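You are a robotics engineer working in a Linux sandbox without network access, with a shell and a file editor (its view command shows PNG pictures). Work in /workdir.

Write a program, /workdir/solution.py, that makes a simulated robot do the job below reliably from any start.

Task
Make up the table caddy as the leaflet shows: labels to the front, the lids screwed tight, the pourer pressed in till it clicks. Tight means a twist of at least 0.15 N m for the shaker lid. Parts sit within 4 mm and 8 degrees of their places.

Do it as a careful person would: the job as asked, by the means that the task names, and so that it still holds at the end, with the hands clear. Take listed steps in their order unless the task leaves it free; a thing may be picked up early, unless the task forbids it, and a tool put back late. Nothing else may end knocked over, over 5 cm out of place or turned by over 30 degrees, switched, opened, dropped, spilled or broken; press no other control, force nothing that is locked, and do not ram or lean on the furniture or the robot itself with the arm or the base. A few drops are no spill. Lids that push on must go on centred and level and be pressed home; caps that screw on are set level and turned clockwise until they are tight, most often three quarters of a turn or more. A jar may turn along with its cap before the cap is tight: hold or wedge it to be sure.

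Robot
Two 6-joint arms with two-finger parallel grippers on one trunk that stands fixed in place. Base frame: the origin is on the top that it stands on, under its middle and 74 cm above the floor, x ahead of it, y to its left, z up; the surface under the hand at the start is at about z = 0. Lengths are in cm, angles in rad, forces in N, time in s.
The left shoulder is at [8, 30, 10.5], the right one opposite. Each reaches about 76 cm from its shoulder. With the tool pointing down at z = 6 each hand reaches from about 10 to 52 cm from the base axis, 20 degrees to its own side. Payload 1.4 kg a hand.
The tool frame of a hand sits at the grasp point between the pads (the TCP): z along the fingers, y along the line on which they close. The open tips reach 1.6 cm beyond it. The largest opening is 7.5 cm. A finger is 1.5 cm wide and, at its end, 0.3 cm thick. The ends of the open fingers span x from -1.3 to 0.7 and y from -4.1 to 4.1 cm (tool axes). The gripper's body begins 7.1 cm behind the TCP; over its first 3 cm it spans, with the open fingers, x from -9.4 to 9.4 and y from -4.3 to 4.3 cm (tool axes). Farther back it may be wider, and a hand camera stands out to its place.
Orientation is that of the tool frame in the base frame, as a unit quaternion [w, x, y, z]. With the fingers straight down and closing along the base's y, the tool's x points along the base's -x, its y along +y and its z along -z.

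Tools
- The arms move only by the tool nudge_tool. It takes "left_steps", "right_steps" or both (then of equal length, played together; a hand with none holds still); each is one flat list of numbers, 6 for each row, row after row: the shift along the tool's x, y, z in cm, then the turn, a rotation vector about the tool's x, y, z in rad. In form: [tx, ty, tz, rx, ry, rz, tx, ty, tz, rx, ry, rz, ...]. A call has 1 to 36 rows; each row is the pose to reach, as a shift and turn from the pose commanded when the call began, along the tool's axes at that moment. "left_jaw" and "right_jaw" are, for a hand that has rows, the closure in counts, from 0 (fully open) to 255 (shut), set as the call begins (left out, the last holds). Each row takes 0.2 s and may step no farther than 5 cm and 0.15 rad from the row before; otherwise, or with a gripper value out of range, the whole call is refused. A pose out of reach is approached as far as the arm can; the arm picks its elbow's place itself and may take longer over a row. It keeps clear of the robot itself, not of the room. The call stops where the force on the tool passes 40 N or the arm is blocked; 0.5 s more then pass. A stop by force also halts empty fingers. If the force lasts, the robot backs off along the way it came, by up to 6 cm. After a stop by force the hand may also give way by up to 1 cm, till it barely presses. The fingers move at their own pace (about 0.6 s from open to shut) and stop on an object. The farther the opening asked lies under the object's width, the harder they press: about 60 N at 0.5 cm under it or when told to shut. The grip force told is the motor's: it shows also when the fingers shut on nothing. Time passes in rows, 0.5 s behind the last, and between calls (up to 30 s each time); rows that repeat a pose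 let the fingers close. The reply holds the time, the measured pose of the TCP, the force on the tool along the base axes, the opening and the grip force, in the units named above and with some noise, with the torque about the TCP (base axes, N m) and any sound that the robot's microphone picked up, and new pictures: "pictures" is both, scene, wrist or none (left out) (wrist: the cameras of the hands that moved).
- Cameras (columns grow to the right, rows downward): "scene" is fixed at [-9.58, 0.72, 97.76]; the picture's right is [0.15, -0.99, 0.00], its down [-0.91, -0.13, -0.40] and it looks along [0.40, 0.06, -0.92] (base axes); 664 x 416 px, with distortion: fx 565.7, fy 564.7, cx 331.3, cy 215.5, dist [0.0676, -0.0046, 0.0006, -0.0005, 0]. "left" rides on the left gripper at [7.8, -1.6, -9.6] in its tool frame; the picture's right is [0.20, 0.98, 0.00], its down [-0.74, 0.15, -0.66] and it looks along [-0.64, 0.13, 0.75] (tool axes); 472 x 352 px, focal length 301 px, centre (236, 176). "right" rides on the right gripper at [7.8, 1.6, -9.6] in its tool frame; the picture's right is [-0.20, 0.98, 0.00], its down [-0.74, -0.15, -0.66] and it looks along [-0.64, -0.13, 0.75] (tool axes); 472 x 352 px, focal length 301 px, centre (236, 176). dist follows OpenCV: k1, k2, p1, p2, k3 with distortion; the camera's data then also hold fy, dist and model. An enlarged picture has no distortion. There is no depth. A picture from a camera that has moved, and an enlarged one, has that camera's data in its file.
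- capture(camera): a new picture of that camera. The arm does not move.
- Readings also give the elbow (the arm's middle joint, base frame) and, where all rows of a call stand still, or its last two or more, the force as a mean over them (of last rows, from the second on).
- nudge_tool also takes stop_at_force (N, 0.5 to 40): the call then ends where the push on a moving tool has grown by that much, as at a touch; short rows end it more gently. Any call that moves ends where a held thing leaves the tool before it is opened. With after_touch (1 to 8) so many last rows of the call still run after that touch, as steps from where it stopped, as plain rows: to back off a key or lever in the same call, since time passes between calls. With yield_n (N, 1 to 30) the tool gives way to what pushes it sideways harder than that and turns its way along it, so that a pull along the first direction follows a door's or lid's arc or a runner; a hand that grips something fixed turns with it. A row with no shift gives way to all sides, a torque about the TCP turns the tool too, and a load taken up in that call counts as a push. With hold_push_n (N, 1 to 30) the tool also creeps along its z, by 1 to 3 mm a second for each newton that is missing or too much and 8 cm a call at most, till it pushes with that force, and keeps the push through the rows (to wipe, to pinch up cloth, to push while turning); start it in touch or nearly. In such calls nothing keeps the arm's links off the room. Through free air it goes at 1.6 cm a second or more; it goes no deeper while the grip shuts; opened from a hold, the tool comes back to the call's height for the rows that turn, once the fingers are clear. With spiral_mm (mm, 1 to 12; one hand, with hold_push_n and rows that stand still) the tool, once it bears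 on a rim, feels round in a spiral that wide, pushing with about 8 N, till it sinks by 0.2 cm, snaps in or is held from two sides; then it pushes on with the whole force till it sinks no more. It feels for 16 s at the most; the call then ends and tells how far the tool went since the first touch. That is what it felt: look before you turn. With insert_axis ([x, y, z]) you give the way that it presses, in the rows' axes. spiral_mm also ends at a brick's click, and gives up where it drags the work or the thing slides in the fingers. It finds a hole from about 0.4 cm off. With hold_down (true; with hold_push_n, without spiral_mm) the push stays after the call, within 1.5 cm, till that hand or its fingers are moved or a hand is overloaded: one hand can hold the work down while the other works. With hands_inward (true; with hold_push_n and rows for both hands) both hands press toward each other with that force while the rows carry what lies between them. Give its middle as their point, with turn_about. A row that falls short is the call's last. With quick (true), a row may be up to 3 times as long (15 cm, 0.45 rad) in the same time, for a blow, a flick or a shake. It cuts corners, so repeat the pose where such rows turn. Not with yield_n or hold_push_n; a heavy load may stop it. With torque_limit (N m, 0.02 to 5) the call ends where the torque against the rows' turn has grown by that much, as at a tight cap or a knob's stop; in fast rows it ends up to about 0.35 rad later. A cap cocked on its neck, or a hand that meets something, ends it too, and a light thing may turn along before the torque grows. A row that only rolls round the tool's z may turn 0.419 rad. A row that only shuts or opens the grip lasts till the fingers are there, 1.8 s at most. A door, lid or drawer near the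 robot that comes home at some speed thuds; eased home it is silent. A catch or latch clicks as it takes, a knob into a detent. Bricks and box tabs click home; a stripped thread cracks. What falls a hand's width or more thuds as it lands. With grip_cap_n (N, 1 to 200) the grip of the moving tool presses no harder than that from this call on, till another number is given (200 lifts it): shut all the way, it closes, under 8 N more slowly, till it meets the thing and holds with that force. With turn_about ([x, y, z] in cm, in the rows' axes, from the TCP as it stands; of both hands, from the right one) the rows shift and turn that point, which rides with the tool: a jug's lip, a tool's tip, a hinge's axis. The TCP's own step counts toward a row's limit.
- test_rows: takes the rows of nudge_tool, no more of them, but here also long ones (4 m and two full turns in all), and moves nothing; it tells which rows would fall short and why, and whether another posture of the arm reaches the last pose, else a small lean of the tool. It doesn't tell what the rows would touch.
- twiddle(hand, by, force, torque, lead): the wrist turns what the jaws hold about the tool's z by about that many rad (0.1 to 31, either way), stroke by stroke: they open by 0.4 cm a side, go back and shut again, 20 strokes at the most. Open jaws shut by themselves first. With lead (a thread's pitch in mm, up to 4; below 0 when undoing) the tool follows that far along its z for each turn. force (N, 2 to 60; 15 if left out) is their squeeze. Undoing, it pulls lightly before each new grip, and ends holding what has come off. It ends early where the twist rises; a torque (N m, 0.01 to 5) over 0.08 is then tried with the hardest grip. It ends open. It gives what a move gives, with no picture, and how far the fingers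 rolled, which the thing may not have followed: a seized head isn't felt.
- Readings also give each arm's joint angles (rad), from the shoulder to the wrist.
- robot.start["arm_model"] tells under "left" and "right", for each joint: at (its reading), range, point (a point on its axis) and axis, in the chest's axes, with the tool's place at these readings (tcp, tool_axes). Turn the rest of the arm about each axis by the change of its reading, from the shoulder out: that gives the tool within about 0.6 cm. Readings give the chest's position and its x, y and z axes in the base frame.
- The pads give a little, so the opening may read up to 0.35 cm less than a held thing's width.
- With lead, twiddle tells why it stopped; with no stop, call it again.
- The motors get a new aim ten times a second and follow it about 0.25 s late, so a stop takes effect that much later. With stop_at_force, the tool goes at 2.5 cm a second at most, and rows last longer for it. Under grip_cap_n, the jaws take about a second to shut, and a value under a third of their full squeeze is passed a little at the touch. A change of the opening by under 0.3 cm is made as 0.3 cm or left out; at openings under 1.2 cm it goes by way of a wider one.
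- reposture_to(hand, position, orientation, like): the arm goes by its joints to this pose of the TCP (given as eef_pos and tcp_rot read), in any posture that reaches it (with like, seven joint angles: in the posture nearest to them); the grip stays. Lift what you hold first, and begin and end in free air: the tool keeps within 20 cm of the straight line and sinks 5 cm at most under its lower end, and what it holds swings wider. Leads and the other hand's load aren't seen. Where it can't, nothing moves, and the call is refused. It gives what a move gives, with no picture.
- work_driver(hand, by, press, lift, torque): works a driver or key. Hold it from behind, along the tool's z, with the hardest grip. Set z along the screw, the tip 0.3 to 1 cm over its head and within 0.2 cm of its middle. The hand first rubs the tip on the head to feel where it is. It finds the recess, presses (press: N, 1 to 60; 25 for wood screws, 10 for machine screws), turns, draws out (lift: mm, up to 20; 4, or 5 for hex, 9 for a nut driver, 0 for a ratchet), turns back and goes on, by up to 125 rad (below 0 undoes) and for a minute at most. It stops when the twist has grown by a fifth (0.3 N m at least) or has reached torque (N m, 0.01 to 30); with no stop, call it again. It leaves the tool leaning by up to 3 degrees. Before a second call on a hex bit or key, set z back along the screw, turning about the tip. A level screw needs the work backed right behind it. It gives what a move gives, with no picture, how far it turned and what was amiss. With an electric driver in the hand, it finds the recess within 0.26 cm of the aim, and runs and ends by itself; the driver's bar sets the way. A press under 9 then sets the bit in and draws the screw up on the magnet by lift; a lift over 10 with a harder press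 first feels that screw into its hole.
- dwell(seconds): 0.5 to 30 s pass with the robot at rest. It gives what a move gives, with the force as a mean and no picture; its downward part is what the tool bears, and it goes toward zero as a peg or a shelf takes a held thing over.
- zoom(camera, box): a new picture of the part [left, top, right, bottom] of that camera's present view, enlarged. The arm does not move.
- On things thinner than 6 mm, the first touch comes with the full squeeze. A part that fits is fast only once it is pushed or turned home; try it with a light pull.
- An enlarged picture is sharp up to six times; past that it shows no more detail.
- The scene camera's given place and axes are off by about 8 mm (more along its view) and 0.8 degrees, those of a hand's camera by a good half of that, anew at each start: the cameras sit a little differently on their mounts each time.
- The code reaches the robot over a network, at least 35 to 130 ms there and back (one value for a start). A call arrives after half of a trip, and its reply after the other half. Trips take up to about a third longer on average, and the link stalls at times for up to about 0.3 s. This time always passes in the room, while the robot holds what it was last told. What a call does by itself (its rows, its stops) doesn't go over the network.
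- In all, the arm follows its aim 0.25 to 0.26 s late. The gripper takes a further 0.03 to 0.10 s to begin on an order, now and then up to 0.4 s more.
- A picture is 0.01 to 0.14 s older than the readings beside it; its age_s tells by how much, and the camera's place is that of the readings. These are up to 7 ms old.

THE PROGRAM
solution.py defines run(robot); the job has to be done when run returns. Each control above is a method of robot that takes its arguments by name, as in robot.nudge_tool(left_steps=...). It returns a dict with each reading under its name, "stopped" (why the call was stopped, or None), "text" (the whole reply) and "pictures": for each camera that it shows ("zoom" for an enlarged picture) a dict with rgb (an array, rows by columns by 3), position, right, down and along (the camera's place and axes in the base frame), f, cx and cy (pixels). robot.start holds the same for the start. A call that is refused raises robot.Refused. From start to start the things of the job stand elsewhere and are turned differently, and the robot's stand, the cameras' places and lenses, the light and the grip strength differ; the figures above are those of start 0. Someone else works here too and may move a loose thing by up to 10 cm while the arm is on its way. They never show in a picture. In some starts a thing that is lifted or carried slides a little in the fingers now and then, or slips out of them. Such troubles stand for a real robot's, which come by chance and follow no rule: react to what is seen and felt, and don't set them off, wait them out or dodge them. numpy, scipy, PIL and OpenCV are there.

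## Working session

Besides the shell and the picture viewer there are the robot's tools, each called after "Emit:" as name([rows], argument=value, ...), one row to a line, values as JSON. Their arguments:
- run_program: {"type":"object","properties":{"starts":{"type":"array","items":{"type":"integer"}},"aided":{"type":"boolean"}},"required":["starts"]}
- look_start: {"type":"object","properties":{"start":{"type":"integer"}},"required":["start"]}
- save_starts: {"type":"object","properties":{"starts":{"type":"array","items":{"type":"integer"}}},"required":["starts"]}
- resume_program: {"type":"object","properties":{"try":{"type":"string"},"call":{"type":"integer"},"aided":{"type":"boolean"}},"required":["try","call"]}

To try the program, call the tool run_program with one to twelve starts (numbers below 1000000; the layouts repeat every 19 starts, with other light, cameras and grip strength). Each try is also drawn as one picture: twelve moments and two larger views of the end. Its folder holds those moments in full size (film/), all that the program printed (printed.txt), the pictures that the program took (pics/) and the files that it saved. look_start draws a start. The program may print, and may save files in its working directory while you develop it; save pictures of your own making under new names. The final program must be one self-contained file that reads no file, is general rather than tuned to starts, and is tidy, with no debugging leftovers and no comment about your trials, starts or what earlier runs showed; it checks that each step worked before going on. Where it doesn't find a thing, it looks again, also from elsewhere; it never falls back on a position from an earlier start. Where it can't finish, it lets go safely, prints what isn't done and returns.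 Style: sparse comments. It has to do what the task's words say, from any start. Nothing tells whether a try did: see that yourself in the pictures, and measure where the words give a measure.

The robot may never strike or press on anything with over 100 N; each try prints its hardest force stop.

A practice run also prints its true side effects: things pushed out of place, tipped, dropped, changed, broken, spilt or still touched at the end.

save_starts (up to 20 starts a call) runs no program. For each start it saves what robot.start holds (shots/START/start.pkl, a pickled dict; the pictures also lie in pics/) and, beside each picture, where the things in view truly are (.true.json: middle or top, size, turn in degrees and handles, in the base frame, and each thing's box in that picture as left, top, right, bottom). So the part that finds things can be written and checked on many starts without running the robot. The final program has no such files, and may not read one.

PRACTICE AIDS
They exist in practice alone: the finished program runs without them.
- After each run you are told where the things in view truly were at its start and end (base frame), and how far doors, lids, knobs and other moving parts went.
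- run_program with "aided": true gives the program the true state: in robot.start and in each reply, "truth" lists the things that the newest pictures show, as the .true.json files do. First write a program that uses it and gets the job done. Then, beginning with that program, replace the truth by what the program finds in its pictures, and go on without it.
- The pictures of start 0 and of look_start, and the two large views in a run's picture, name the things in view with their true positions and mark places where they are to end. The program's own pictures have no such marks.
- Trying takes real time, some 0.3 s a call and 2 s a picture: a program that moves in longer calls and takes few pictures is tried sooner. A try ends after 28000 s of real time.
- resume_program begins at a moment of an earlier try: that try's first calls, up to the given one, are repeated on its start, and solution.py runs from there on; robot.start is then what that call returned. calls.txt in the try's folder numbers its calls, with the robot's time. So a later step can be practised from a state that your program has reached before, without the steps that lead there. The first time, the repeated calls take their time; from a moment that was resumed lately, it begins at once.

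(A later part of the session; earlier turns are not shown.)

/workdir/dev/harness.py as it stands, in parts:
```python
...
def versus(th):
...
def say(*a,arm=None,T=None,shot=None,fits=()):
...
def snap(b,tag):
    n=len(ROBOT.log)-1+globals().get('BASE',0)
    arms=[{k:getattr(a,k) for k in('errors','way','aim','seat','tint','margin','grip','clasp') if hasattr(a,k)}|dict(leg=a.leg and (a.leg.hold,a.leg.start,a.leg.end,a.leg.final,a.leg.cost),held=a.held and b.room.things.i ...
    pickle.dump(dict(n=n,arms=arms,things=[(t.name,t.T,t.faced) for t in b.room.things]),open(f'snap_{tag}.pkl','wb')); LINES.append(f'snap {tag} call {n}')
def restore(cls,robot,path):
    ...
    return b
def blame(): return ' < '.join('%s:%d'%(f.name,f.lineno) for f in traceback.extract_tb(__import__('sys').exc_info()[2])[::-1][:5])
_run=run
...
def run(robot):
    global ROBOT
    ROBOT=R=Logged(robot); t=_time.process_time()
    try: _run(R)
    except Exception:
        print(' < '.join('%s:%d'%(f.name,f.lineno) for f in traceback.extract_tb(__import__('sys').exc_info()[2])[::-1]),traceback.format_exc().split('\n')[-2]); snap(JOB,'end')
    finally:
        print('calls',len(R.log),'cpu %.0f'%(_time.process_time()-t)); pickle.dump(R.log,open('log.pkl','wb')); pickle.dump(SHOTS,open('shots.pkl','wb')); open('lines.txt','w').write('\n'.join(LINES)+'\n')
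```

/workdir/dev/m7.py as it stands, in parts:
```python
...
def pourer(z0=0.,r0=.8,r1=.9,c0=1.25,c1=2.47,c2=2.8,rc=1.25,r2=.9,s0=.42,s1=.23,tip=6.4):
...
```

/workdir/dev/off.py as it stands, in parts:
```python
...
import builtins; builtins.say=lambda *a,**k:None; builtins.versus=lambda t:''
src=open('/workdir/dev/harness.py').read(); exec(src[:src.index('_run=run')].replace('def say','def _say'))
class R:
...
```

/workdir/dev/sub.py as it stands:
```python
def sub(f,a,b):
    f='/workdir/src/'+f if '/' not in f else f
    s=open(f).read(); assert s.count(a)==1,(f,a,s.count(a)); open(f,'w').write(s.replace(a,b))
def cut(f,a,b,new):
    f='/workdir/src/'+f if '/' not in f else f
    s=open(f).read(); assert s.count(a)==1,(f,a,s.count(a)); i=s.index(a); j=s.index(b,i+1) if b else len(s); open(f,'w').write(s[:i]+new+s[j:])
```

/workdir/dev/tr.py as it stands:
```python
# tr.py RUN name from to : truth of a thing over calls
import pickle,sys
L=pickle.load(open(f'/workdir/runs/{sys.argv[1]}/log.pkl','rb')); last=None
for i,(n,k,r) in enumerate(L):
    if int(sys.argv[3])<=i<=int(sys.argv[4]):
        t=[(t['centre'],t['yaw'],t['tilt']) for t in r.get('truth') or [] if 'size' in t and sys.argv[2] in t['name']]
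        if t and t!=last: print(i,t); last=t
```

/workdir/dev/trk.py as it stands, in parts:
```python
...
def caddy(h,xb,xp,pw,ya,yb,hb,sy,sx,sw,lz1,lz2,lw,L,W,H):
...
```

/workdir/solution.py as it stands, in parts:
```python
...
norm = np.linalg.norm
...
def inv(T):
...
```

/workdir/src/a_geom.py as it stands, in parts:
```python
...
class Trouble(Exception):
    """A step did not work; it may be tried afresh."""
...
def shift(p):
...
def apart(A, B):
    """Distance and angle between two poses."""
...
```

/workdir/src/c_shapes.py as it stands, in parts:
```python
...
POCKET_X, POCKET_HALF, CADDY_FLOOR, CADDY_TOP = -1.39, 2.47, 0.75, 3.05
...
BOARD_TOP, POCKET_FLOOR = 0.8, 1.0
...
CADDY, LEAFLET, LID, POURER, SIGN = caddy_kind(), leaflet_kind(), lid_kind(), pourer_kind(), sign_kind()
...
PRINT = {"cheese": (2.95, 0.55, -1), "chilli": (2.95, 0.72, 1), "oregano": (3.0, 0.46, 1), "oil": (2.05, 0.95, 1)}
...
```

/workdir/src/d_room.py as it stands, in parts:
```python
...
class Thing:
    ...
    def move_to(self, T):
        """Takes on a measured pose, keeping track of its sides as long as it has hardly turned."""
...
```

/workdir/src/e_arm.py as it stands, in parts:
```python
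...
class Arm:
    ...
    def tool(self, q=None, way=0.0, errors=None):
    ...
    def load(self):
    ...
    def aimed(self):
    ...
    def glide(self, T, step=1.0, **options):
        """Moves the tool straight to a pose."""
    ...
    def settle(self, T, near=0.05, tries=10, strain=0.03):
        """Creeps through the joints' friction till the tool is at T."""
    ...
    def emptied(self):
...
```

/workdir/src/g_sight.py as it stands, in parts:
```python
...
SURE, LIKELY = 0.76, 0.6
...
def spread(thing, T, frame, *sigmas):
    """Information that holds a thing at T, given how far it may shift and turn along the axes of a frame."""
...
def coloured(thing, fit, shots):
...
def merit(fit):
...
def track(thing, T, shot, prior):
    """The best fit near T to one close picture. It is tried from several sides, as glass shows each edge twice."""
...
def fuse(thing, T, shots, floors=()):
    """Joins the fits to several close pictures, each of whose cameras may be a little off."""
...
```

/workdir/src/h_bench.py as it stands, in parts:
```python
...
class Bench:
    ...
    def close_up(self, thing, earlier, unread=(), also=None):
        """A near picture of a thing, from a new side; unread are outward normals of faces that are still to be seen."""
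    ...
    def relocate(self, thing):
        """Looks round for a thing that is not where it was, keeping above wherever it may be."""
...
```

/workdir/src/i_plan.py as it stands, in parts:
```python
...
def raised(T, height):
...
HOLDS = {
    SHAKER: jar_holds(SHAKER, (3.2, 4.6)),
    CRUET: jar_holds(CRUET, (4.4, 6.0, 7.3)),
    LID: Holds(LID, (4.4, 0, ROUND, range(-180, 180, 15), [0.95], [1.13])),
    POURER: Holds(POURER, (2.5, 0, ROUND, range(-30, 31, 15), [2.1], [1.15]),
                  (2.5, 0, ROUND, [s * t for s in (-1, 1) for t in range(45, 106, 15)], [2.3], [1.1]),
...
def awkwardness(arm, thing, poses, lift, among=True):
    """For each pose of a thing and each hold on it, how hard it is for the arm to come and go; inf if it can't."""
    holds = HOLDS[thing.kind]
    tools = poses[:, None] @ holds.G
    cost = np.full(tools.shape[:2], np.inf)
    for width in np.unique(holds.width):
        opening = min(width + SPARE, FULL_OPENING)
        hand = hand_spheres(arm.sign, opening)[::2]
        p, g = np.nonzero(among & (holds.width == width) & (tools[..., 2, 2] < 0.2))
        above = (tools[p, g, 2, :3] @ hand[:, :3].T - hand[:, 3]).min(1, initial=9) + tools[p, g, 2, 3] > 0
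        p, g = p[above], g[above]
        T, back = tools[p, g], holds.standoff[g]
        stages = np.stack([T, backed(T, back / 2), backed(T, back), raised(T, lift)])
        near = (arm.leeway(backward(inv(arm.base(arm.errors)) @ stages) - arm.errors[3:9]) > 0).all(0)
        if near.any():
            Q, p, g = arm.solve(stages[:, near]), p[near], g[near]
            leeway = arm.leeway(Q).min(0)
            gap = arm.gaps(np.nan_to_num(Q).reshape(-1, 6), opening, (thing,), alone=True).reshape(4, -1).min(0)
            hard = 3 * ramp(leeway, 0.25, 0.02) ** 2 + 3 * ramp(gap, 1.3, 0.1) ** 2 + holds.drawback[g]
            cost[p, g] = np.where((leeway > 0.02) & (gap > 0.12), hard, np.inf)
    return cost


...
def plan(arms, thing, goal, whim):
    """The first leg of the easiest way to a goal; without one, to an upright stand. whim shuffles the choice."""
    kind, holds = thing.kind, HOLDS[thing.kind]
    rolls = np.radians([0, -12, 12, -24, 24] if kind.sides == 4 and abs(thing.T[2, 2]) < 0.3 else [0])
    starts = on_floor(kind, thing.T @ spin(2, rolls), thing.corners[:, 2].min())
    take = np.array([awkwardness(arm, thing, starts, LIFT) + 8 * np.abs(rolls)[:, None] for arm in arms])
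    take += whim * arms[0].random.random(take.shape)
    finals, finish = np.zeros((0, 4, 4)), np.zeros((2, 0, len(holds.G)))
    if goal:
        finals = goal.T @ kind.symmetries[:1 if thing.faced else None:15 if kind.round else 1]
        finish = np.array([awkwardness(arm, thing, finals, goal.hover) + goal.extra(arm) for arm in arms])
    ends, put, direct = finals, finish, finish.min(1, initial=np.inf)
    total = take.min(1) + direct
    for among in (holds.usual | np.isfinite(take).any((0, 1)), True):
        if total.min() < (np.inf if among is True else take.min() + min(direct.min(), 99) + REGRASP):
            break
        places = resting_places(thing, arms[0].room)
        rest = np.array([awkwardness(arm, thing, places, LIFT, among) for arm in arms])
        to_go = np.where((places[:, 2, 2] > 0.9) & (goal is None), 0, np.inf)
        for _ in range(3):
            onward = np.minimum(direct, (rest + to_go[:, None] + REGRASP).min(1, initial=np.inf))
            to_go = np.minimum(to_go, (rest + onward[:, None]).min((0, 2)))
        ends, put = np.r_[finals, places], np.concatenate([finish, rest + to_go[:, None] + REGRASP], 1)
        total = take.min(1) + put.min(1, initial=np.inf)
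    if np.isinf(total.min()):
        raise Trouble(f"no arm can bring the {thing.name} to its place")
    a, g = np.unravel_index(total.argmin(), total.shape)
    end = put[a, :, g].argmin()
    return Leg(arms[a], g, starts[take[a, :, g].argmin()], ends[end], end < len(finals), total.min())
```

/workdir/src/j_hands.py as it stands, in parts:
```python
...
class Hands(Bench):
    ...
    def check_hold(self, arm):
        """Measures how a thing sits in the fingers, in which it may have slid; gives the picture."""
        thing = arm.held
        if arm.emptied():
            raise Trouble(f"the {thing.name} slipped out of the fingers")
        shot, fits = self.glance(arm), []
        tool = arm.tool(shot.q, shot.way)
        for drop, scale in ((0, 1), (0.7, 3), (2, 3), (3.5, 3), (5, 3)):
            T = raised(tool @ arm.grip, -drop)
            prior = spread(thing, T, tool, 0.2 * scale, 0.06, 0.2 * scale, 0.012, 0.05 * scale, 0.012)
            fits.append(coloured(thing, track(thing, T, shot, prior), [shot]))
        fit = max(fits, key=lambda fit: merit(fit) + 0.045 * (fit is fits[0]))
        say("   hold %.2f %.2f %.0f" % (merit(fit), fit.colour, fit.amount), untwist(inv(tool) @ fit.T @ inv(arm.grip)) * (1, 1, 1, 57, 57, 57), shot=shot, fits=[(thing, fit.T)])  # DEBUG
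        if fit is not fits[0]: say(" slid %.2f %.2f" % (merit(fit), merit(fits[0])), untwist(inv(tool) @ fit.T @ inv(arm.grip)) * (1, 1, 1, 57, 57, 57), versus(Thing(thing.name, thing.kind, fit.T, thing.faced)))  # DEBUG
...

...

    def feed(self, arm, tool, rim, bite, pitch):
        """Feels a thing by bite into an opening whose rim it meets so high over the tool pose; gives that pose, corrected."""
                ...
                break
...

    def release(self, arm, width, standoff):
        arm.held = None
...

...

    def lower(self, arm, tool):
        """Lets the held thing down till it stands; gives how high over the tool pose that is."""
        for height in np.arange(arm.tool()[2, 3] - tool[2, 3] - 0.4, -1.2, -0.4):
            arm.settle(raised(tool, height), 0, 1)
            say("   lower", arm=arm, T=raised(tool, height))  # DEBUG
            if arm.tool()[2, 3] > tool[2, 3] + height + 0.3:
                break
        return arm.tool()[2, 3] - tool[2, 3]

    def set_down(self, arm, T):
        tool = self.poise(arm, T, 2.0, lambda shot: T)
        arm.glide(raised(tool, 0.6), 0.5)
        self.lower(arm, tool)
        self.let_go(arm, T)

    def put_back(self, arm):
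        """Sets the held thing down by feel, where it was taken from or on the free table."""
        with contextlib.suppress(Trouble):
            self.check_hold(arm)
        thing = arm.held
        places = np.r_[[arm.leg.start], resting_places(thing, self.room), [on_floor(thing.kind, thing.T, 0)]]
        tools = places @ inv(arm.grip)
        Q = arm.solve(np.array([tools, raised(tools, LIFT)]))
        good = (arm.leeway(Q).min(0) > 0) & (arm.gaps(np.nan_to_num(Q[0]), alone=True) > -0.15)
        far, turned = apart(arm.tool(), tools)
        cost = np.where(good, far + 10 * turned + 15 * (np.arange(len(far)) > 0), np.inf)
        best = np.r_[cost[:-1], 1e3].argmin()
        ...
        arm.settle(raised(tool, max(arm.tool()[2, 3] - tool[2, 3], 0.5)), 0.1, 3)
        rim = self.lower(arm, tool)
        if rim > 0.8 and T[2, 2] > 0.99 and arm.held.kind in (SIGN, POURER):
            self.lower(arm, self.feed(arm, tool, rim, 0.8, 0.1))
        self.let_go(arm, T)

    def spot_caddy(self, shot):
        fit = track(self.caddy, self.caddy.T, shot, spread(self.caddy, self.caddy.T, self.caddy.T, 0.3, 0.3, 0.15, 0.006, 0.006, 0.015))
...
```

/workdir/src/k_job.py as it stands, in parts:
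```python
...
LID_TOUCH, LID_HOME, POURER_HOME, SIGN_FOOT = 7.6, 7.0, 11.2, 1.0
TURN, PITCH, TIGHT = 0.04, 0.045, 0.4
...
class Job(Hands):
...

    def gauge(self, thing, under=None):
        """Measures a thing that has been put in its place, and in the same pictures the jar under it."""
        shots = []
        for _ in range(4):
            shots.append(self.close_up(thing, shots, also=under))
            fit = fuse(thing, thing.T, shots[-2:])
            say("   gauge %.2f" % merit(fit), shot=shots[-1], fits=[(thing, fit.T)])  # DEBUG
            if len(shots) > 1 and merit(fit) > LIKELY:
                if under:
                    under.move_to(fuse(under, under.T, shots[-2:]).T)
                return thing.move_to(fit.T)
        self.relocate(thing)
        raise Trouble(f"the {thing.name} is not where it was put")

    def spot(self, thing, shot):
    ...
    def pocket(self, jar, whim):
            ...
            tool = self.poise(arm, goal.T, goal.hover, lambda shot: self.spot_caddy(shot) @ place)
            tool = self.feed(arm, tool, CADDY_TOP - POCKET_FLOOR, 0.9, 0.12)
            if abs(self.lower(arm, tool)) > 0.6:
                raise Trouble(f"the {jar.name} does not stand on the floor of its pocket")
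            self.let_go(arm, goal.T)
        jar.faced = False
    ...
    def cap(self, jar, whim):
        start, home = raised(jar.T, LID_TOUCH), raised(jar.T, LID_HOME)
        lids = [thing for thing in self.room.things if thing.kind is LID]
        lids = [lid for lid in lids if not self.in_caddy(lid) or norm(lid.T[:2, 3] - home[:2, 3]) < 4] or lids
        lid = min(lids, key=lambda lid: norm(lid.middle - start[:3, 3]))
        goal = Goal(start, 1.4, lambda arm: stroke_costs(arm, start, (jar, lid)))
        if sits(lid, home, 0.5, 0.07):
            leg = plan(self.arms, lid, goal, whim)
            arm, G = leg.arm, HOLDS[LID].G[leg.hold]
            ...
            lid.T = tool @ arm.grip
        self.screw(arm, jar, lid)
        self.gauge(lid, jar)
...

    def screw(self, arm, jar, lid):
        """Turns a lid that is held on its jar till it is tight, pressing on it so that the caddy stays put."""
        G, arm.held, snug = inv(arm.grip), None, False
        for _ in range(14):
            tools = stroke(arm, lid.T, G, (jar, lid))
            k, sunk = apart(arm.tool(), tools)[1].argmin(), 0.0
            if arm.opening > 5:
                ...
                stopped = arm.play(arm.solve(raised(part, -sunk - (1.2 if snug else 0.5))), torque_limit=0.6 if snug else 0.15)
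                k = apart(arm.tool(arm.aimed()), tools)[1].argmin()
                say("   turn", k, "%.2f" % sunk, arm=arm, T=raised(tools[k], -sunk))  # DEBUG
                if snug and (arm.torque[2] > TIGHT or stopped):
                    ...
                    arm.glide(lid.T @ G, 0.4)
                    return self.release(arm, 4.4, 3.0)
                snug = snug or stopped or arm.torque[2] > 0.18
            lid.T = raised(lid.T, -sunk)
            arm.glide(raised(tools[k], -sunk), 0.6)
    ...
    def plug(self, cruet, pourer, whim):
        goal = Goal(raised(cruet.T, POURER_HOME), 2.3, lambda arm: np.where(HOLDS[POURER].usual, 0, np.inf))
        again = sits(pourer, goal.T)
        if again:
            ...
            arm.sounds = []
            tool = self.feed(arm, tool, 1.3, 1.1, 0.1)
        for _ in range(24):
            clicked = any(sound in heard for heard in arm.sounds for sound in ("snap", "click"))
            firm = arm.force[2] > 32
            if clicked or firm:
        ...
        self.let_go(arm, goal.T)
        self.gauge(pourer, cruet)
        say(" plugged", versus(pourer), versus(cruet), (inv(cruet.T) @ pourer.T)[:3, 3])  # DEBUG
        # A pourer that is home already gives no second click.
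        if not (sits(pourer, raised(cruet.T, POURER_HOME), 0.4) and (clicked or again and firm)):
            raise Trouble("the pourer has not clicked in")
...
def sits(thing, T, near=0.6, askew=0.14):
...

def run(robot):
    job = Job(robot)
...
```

```bash
cd /workdir && export OMP_NUM_THREADS=1; python - <<'E'
import sys; sys.path.insert(0,'dev')
from sub import *
sub('dev/harness.py',"print('calls',len(R.log),'cpu %.0f'%(_time.process_time()-t))","print('calls',len(R.log),'cpu %.0f'%(_time.process_time()-t),'MB',peak())")
sub('dev/harness.py',"def blame():","def peak(): return __import__('resource').getrusage(0).ru_maxrss//1024\ndef blame():")
sub('dev/harness.py',"LINES.append(f'snap {tag} call {n}')","LINES.append(f'snap {tag} call {n} MB {peak()}')")
f='j_hands.py'
sub(f,'''        for drop, scale in ((0, 1), (0.7, 3), (2, 3), (3.5, 3), (5, 3)):
            T = raised(tool @ arm.grip, -drop)
            prior = spread(thing, T, tool, 0.2 * scale, 0.06, 0.2 * scale, 0.012, 0.05 * scale, 0.012)
            fits.append(coloured(thing, track(thing, T, shot, prior), [shot]))
        fit = max(fits, key=lambda fit: merit(fit) + 0.045 * (fit is fits[0]))
''','''        holds = HOLDS[thing.kind]
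        # A jar that keeps the jaws wider than its faces is rolled between them.
        roll = 0.6 * max(arm.opening - holds.width[arm.leg.hold] + 0.02, 0) * (thing.name in PRINT)
        tries = [(arm.grip, 0, 1), (inv(holds.G[arm.leg.hold]), 0, 1)] + [(arm.grip, drop, 3) for drop in (0.7, 2, 3.5, 5)]
        for grip, drop, scale in tries:
            T = raised(tool @ grip, -drop)
            prior = spread(thing, T, tool, 0.2 * scale, 0.06, 0.2 * scale, 0.012, 0.05 * scale, 0.012)
            prior = np.linalg.inv(np.linalg.inv(prior) + np.diag([0] * 5 + [roll ** 2]))
            fits.append(coloured(thing, track(thing, T, shot, prior), [shot]))
        fit = fits[np.argmax([merit(fit) for fit in fits] + np.array([0.07, 0.05, 0, 0, 0, 0]))]
''')
cut(f,'    def feed(self','    def release','''    def lower(self, arm, tool):
        """Lets the held thing down till it bears on something; gives how high over the tool pose that is."""
        for height in np.arange(arm.tool()[2, 3] - tool[2, 3] - 0.4, -1.4, -0.4):
            arm.settle(raised(tool, height), 0, 1)
            say("   lower", arm=arm, T=raised(tool, height))  # DEBUG
            if arm.tool()[2, 3] - tool[2, 3] - height + 0.06 * (arm.force[2] + arm.held.kind.weight) > 0.58 or arm.emptied():
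                break
        return arm.tool()[2, 3] - tool[2, 3]

    def feed(self, arm, tool, rim, pitch):
        """Feels a thing down into an opening whose rim it meets so high over the tool pose; gives that pose, corrected."""
        over = rim + 0.45
        for k in range(20):
            T = shift(pitch * np.sqrt(k) * np.array([np.cos(2.4 * k), np.sin(2.4 * k), 0])) @ tool
            arm.settle(raised(T, over), 0.05, 6)
            say("   over", arm=arm, T=raised(T, over))  # DEBUG
            reached = self.lower(arm, T)
            if arm.emptied():
                raise Trouble(f"the {arm.held.name} slipped out of the fingers")
            if reached < min(0.7, rim / 2):
                return T
            over = max(reached, rim - 0.3) + 0.5
            arm.glide(raised(T, over))
        raise Trouble(f"the {arm.held.name} does not go in")

''')
cut(f,'''    def lower(self, arm, tool):
        """Lets the held thing down till it stands''','    def set_down','')
sub(f,'''        rim = self.lower(arm, tool)
        if rim > 0.8 and T[2, 2] > 0.99 and arm.held.kind in (SIGN, POURER):
            self.lower(arm, self.feed(arm, tool, rim, 0.8, 0.1))
''','''        rim = self.lower(arm, tool)
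        if rim > 0.8 and T[2, 2] > 0.99 and thing.kind in (SIGN, POURER):
            self.feed(arm, tool, rim, 0.1)
''')
sub('i_plan.py','8 * np.abs(rolls)','12 * np.abs(rolls)')
f='k_job.py'
cut(f,'    def gauge(self','    def spot','''    def gauge(self, thing, under=None):
        """Measures a thing that has been put in its place; gives its pose on what is under it, as seen in the same pictures."""
        shots = []
        for _ in range(4):
            shots.append(self.close_up(thing, shots, also=under))
            fit = fuse(thing, thing.T, shots[-2:])
            say("   gauge %.2f" % merit(fit), shot=shots[-1], fits=[(thing, fit.T)])  # DEBUG
            if len(shots) > 1 and merit(fit) > LIKELY:
                thing.move_to(fit.T)
                return inv(fuse(under, under.T, shots[-2:]).T if under else self.caddy.T) @ thing.T
        self.relocate(thing)
        raise Trouble(f"the {thing.name} is not where it was put")

''')
sub(f,'''            tool = self.feed(arm, tool, CADDY_TOP - POCKET_FLOOR, 0.9, 0.12)
            if abs(self.lower(arm, tool)) > 0.6:
                raise Trouble(f"the {jar.name} does not stand on the floor of its pocket")
''','''            self.feed(arm, tool, CADDY_TOP - POCKET_FLOOR, 0.12)
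''')
sub(f,'''        start, home = raised(jar.T, LID_TOUCH), raised(jar.T, LID_HOME)
''','''        start = raised(jar.T, LID_TOUCH)
''')
sub(f,'home[:2, 3]) < 4]','start[:2, 3]) < 4]')
sub(f,'''        if sits(lid, home, 0.5, 0.07):
''','''        again = centred(inv(jar.T) @ lid.T, LID_TOUCH + 0.4)
        if again:
''')
cut(f,'        self.screw(arm, jar, lid)','    def screw','''        turned = self.screw(arm, jar, lid)
        seat = self.gauge(lid, jar)
        say(" capped %.1f" % turned, versus(lid), versus(jar), seat[:3, 3])  # DEBUG
        if not centred(seat, LID_HOME + (0.6 if turned > 5 or again else 0.25)):
            raise Trouble(f"the {jar.name} shaker's lid is not down")

''')
sub(f,'''so that the caddy stays put."""
        G, arm.held, snug = inv(arm.grip), None, False''','''so that the caddy stays put.

        Gives the angle that it took.
        """
        G, arm.held, snug, turned = inv(arm.grip), None, False, 0.0''')
sub(f,'''                k = apart(arm.tool(arm.aimed()), tools)[1].argmin()
''','''                k, before = apart(arm.tool(arm.aimed()), tools)[1].argmin(), k
                turned += TURN * (k - before)
''')
sub(f,'''                    return self.release(arm, 4.4, 3.0)
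''','''                    self.release(arm, 4.4, 3.0)
                    return turned
''')
sub(f,'again = sits(pourer, goal.T)','again = centred(inv(cruet.T) @ pourer.T, POURER_HOME + 0.6)')
sub(f,'''            tool = self.feed(arm, tool, 1.3, 1.1, 0.1)
        for _ in range(24):''','''            tool = self.feed(arm, tool, 1.3, 0.1)
        for _ in range(40):''')
sub(f,'firm = arm.force[2] > 32','firm = arm.force[2] > 26')
sub(f,'''        self.gauge(pourer, cruet)
        say(" plugged", versus(pourer), versus(cruet), (inv(cruet.T) @ pourer.T)[:3, 3])  # DEBUG
''','''        seat = self.gauge(pourer, cruet)
        say(" plugged", versus(pourer), versus(cruet), seat[:3, 3])  # DEBUG
''')
sub(f,'sits(pourer, raised(cruet.T, POURER_HOME), 0.4) and','centred(seat, POURER_HOME + 0.6) and')
sub(f,'''def run(robot):''','''def centred(seat, height):
    """Whether a cap with this pose on its jar is level on the neck, no higher than given."""
    return norm(seat[:2, 3]) < 0.65 and height - 2 < seat[2, 3] < height and seat[2, 2] > np.cos(0.1)


def run(robot):''')
E
sed -n '/def post/,/seeing it through/p' src/k_job.py | head -5; python dev/pl.py 2>&1 | head -3; cat dev/pl.py | head -20
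```

```text
    def post(self, sign, whim):
        slot = shift((*SLOT[:2], SIGN_FOOT))
        if not sits(sign, self.caddy.T @ slot):
            goal = Goal(self.caddy.T @ slot, SLOT[2] - SIGN_FOOT + 0.9)
            arm = self.fetch(sign, goal, whim)
Traceback (most recent call last):
  File "/workdir/dev/pl.py", line 3, in <module>
    rng=np.random.default_rng(int(sys.argv[1]))
from fake import *
from k_job import *
rng=np.random.default_rng(int(sys.argv[1]))
AX={(12,'oil'):0,(12,'cheese'):-2,(7,'oil'):-22,(18,'oil'):0,(13,'oregano'):58}
for s in map(int,sys.argv[2:]):
    b=bench(s); room=b.room; tt=truth(s)
    if s in(0,1,3,5,6,7,9,10,11,12,13,15,17,18): tt=[t for t in pickle.load(open(glob.glob(f'/workdir/runs/00[67]_start{s}/log.pkl')[0],'rb'))[0]['things'] if 'size' in t]
    for t in tt:
        n=[k for k,v in FULL.items() if t['name'].endswith(v)]
        if not n: continue
        n=n[0]; k=KINDS[n]; R=rot(2,np.radians(t['yaw']+90))
        if t['tilt']>60: R=rot(2,rng.uniform(0,7))@rot(1,np.pi/2)@rot(2,np.pi/2*rng.integers(4)+(np.pi/4 if t['centre'][2]>2.8 else 0))
        if t['tilt']>60 and n=='pourer': R=rot(2,np.radians({5:147,13:-111,17:147,15:191,18:11}[s]))@rot(1,np.pi/2)
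        if t['tilt']>60 and (s,n) in AX: R=rot(2,np.radians(AX[s,n]))@rot(1,np.pi/2)@rot(2,np.pi/2*rng.integers(4)+(np.pi/4 if t['centre'][2]>2.8 else 0))
        T=pose(R,t['centre']-R@k.middle)
        if n in('board','caddy','leaflet'): T[2,3]=0
        if 3<t['tilt']<60: T[2,3]=.8
        th=room.add(Thing(n,k,T,not k.round))
        if t['name'].startswith('grey'): room.add(Thing('cup',CUP,T@shift(CUP_ON_BOARD)))
    C=room['caddy'].T; x,y=C[:2,3]; room.fence(x+36,y+63,y-76); out=[]
```

```bash
cd /workdir && export OMP_NUM_THREADS=1; python dev/tr.py 027_start32 pourer 625 760 | tr '\n' ' '; echo; python dev/calls.py 027_start32 686 696 | cut -c1-170; grep "leg.*pourer" runs/027_start32/lines.txt | cut -c1-120; python - <<'E'
import pickle,glob,numpy as np
for d in sorted(glob.glob('/workdir/runs/02[2347]*')):
    try: L=pickle.load(open(d+'/log.pkl','rb'))
    except: continue
    print(d[-11:],[round(np.percentile([r[h+'_grip_force'] for n,k,r in L if 'left_opening' in r and 2<r[h+'_opening']<4.7 and r[h+'_grip_force']>10] or [0],70)) for h in('left','right')],end='; ')
E
```

```text
625 [([36.1, 6.1, 17.3], 100.0, 0)] 626 [([36.1, 6.1, 17.0], 100.0, 0)] 628 [([36.0, 6.1, 16.7], 99.0, 1)] 629 [([36.2, 6.2, 15.7], 100.0, 1)] 630 [([36.2, 6.2, 15.5], 100.0, 0)] 631 [([36.2, 6.2, 15.5], 100.0, 1)] 633 [([36.2, 6.1, 15.5], 99.0, 1)] 634 [([36.2, 6.2, 15.5], 100.0, 1)] 638 [([36.2, 6.1, 15.5], 99.0, 1)] 641 [([36.2, 6.1, 15.5], 99.0, 2)] 643 [([36.2, 6.1, 15.5], 100.0, 2)] 644 [([36.3, 6.1, 15.5], 99.0, 2)] 645 [([36.3, 6.1, 15.4], 99.0, 2)] 646 [([36.2, 6.2, 15.4], 99.0, 1)] 647 [([36.3, 6.2, 15.4], 99.0, 0)] 670 [([36.2, 6.3, 15.4], 99.0, 1)] 671 [([36.2, 6.2, 15.4], 99.0, 1)] 672 [([36.2, 6.2, 15.4], 100.0, 1)] 675 [([36.3, 6.2, 15.4], 100.0, 0)] 678 [([36.3, 6.3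, 15.4], 100.0, 0)] 681 [([36.4, 6.3, 15.4], 100.0, 0)] 685 [([36.5, 6.4, 15.4], 100.0, 0)] 696 [([36.4, 6.4, 15.4], 100.0, 0)] 718 [([36.4, 6.5, 15.4], 100.0, 0)] 719 [([36.4, 6.6, 15.4], 100.0, 1)] 721 [([36.5, 6.5, 15.4], 100.0, 0)] 723 [([36.5, 6.4, 15.4], 100.0, 0)] 730 [([36.6, 6.4, 15.4], 100.0, 0)] 732 [([36.6, 6.4, 15.4], 100.0, 1)] 733 [([36.7, 6.4, 15.4], 100.0, 1)] 735 [([36.8, 6.3, 15.5], 100.0, 1)] 736 [([36.8, 6.3, 15.5], 101.0, 2)] 737 [([36.9, 6.3, 15.5], 101.0, 2)] 738 [([37.0, 6.3, 15.5], 101.0, 2)] 739 [([37.1, 6.3, 15.5], 101.0, 3)] 740 [([37.1, 6.2, 15.5], 101.0, 3)] 741 [([37.2, 6.2, 15.5], 101.0, 3)] 742 [([36.3, 6.3, 15.4], 101.0, 0)] 
686 r 2 [35.68  6.4  15.36] aim- [-1.35 -0.98 -7.44] q [ 0.91  0.45 -0.37 -0.61 -0.14 -0.35] lag [ -1 114  75   5  29  -9] F [-3.0, -4.9, 20.0] op 2.36  
687 r 2 [35.69  6.4  15.32] aim- [-1.58 -1.2  -7.82] q [ 0.91  0.45 -0.36 -0.61 -0.14 -0.35] lag [ -2 121  76  15  34  -7] F [-4.8, -4.6, 20.3] op 2.36  
688 r 2 [35.66  6.44 15.3 ] aim- [-1.79 -1.45 -8.29] q [ 0.91  0.45 -0.36 -0.62 -0.14 -0.35] lag [ -3 129  80  23  38  -6] F [-4.2, -4.1, 22.2] op 2.36  
689 r 2 [35.62  6.39 15.02] aim- [-1.91 -1.71 -8.49] q [ 0.91  0.45 -0.36 -0.62 -0.14 -0.35] lag [ -5 134  78  33  40  -4] F [-4.1, -3.8, 21.5] op 2.36  
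690 r 2 [35.69  6.42 14.77] aim- [-2.09 -1.92 -8.65] q [ 0.91  0.46 -0.36 -0.62 -0.14 -0.34] lag [ -5 129  93  28  41  -6] F [-4.8, -3.8, 21.5] op 2.36  
691 r 2 [35.65  6.38 14.61] aim- [-2.24 -2.08 -8.82] q [ 0.91  0.45 -0.34 -0.63 -0.14 -0.35] lag [ -6 128 101  27  41  -8] F [-4.3, -3.3, 23.2] op 2.36  
692 r 2 [35.64  6.38 14.57] aim- [-2.37 -2.26 -9.2 ] q [ 0.91  0.44 -0.32 -0.65 -0.14 -0.34] lag [ -6 139  96  38  41  -9] F [-4.7, -2.4, 25.6] op 2.36  
693 r 2 [35.64  6.4  14.53] aim- [-2.5  -2.44 -9.58] q [ 0.91  0.44 -0.32 -0.65 -0.14 -0.34] lag [ -6 149  94  47  40 -14] F [-5.7, -5.6, 27.3] op 2.36  
694 r 2 [35.66  6.43 14.48] aim- [-2.66 -2.72 -9.99] q [ 0.91  0.44 -0.32 -0.65 -0.14 -0.34] lag [ -6 158  95  56  37 -17] F [-5.8, -5.7, 26.1] op 2.36  
695 r 12 [35.82  6.37 15.71] aim- [-0.16  0.06 -1.23] q [ 0.9   0.42 -0.33 -0.65 -0.15 -0.34] lag [ 1 21  8  0  6 -1] F [-0.8, 0.6, 5.1] op 2.36  
554  leg pourer d[-0.03  0.19  0.03] t90/90 y0 right tilt 90 w1.7 cost 19.8 [21.99 11.59  1.23]
584  leg pourer d[0.01 0.08 0.03] t90/90 y0 left tilt -90 w2.5 cost 4.6 final
022_start20 [51, 51]; 022_start21 [52, 52]; 023_start20 [51, 51]; 023_start22 [50, 50]; 023_start24 [58, 58]; 023_start26 [55, 55]; 024_start21 [52, 52]; 024_start24 [58, 58]; 024_start30 [54, 54]; 024_start31 [54, 54]; 027_start25 [55, 55]; 027_start27 [50, 50]; 027_start29 [57, 57]; 027_start32 [51, 51]; 027_start34 [50, 50]; 
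```

```bash
cd /workdir; wc -l src/*.py
```

```text
   164 src/a_geom.py
   281 src/b_vision.py
   178 src/c_shapes.py
   101 src/d_room.py
   335 src/e_arm.py
    66 src/f_calib.py
   233 src/g_sight.py
   217 src/h_bench.py
   153 src/i_plan.py
   163 src/j_hands.py
   279 src/k_job.py
  2170 total
```

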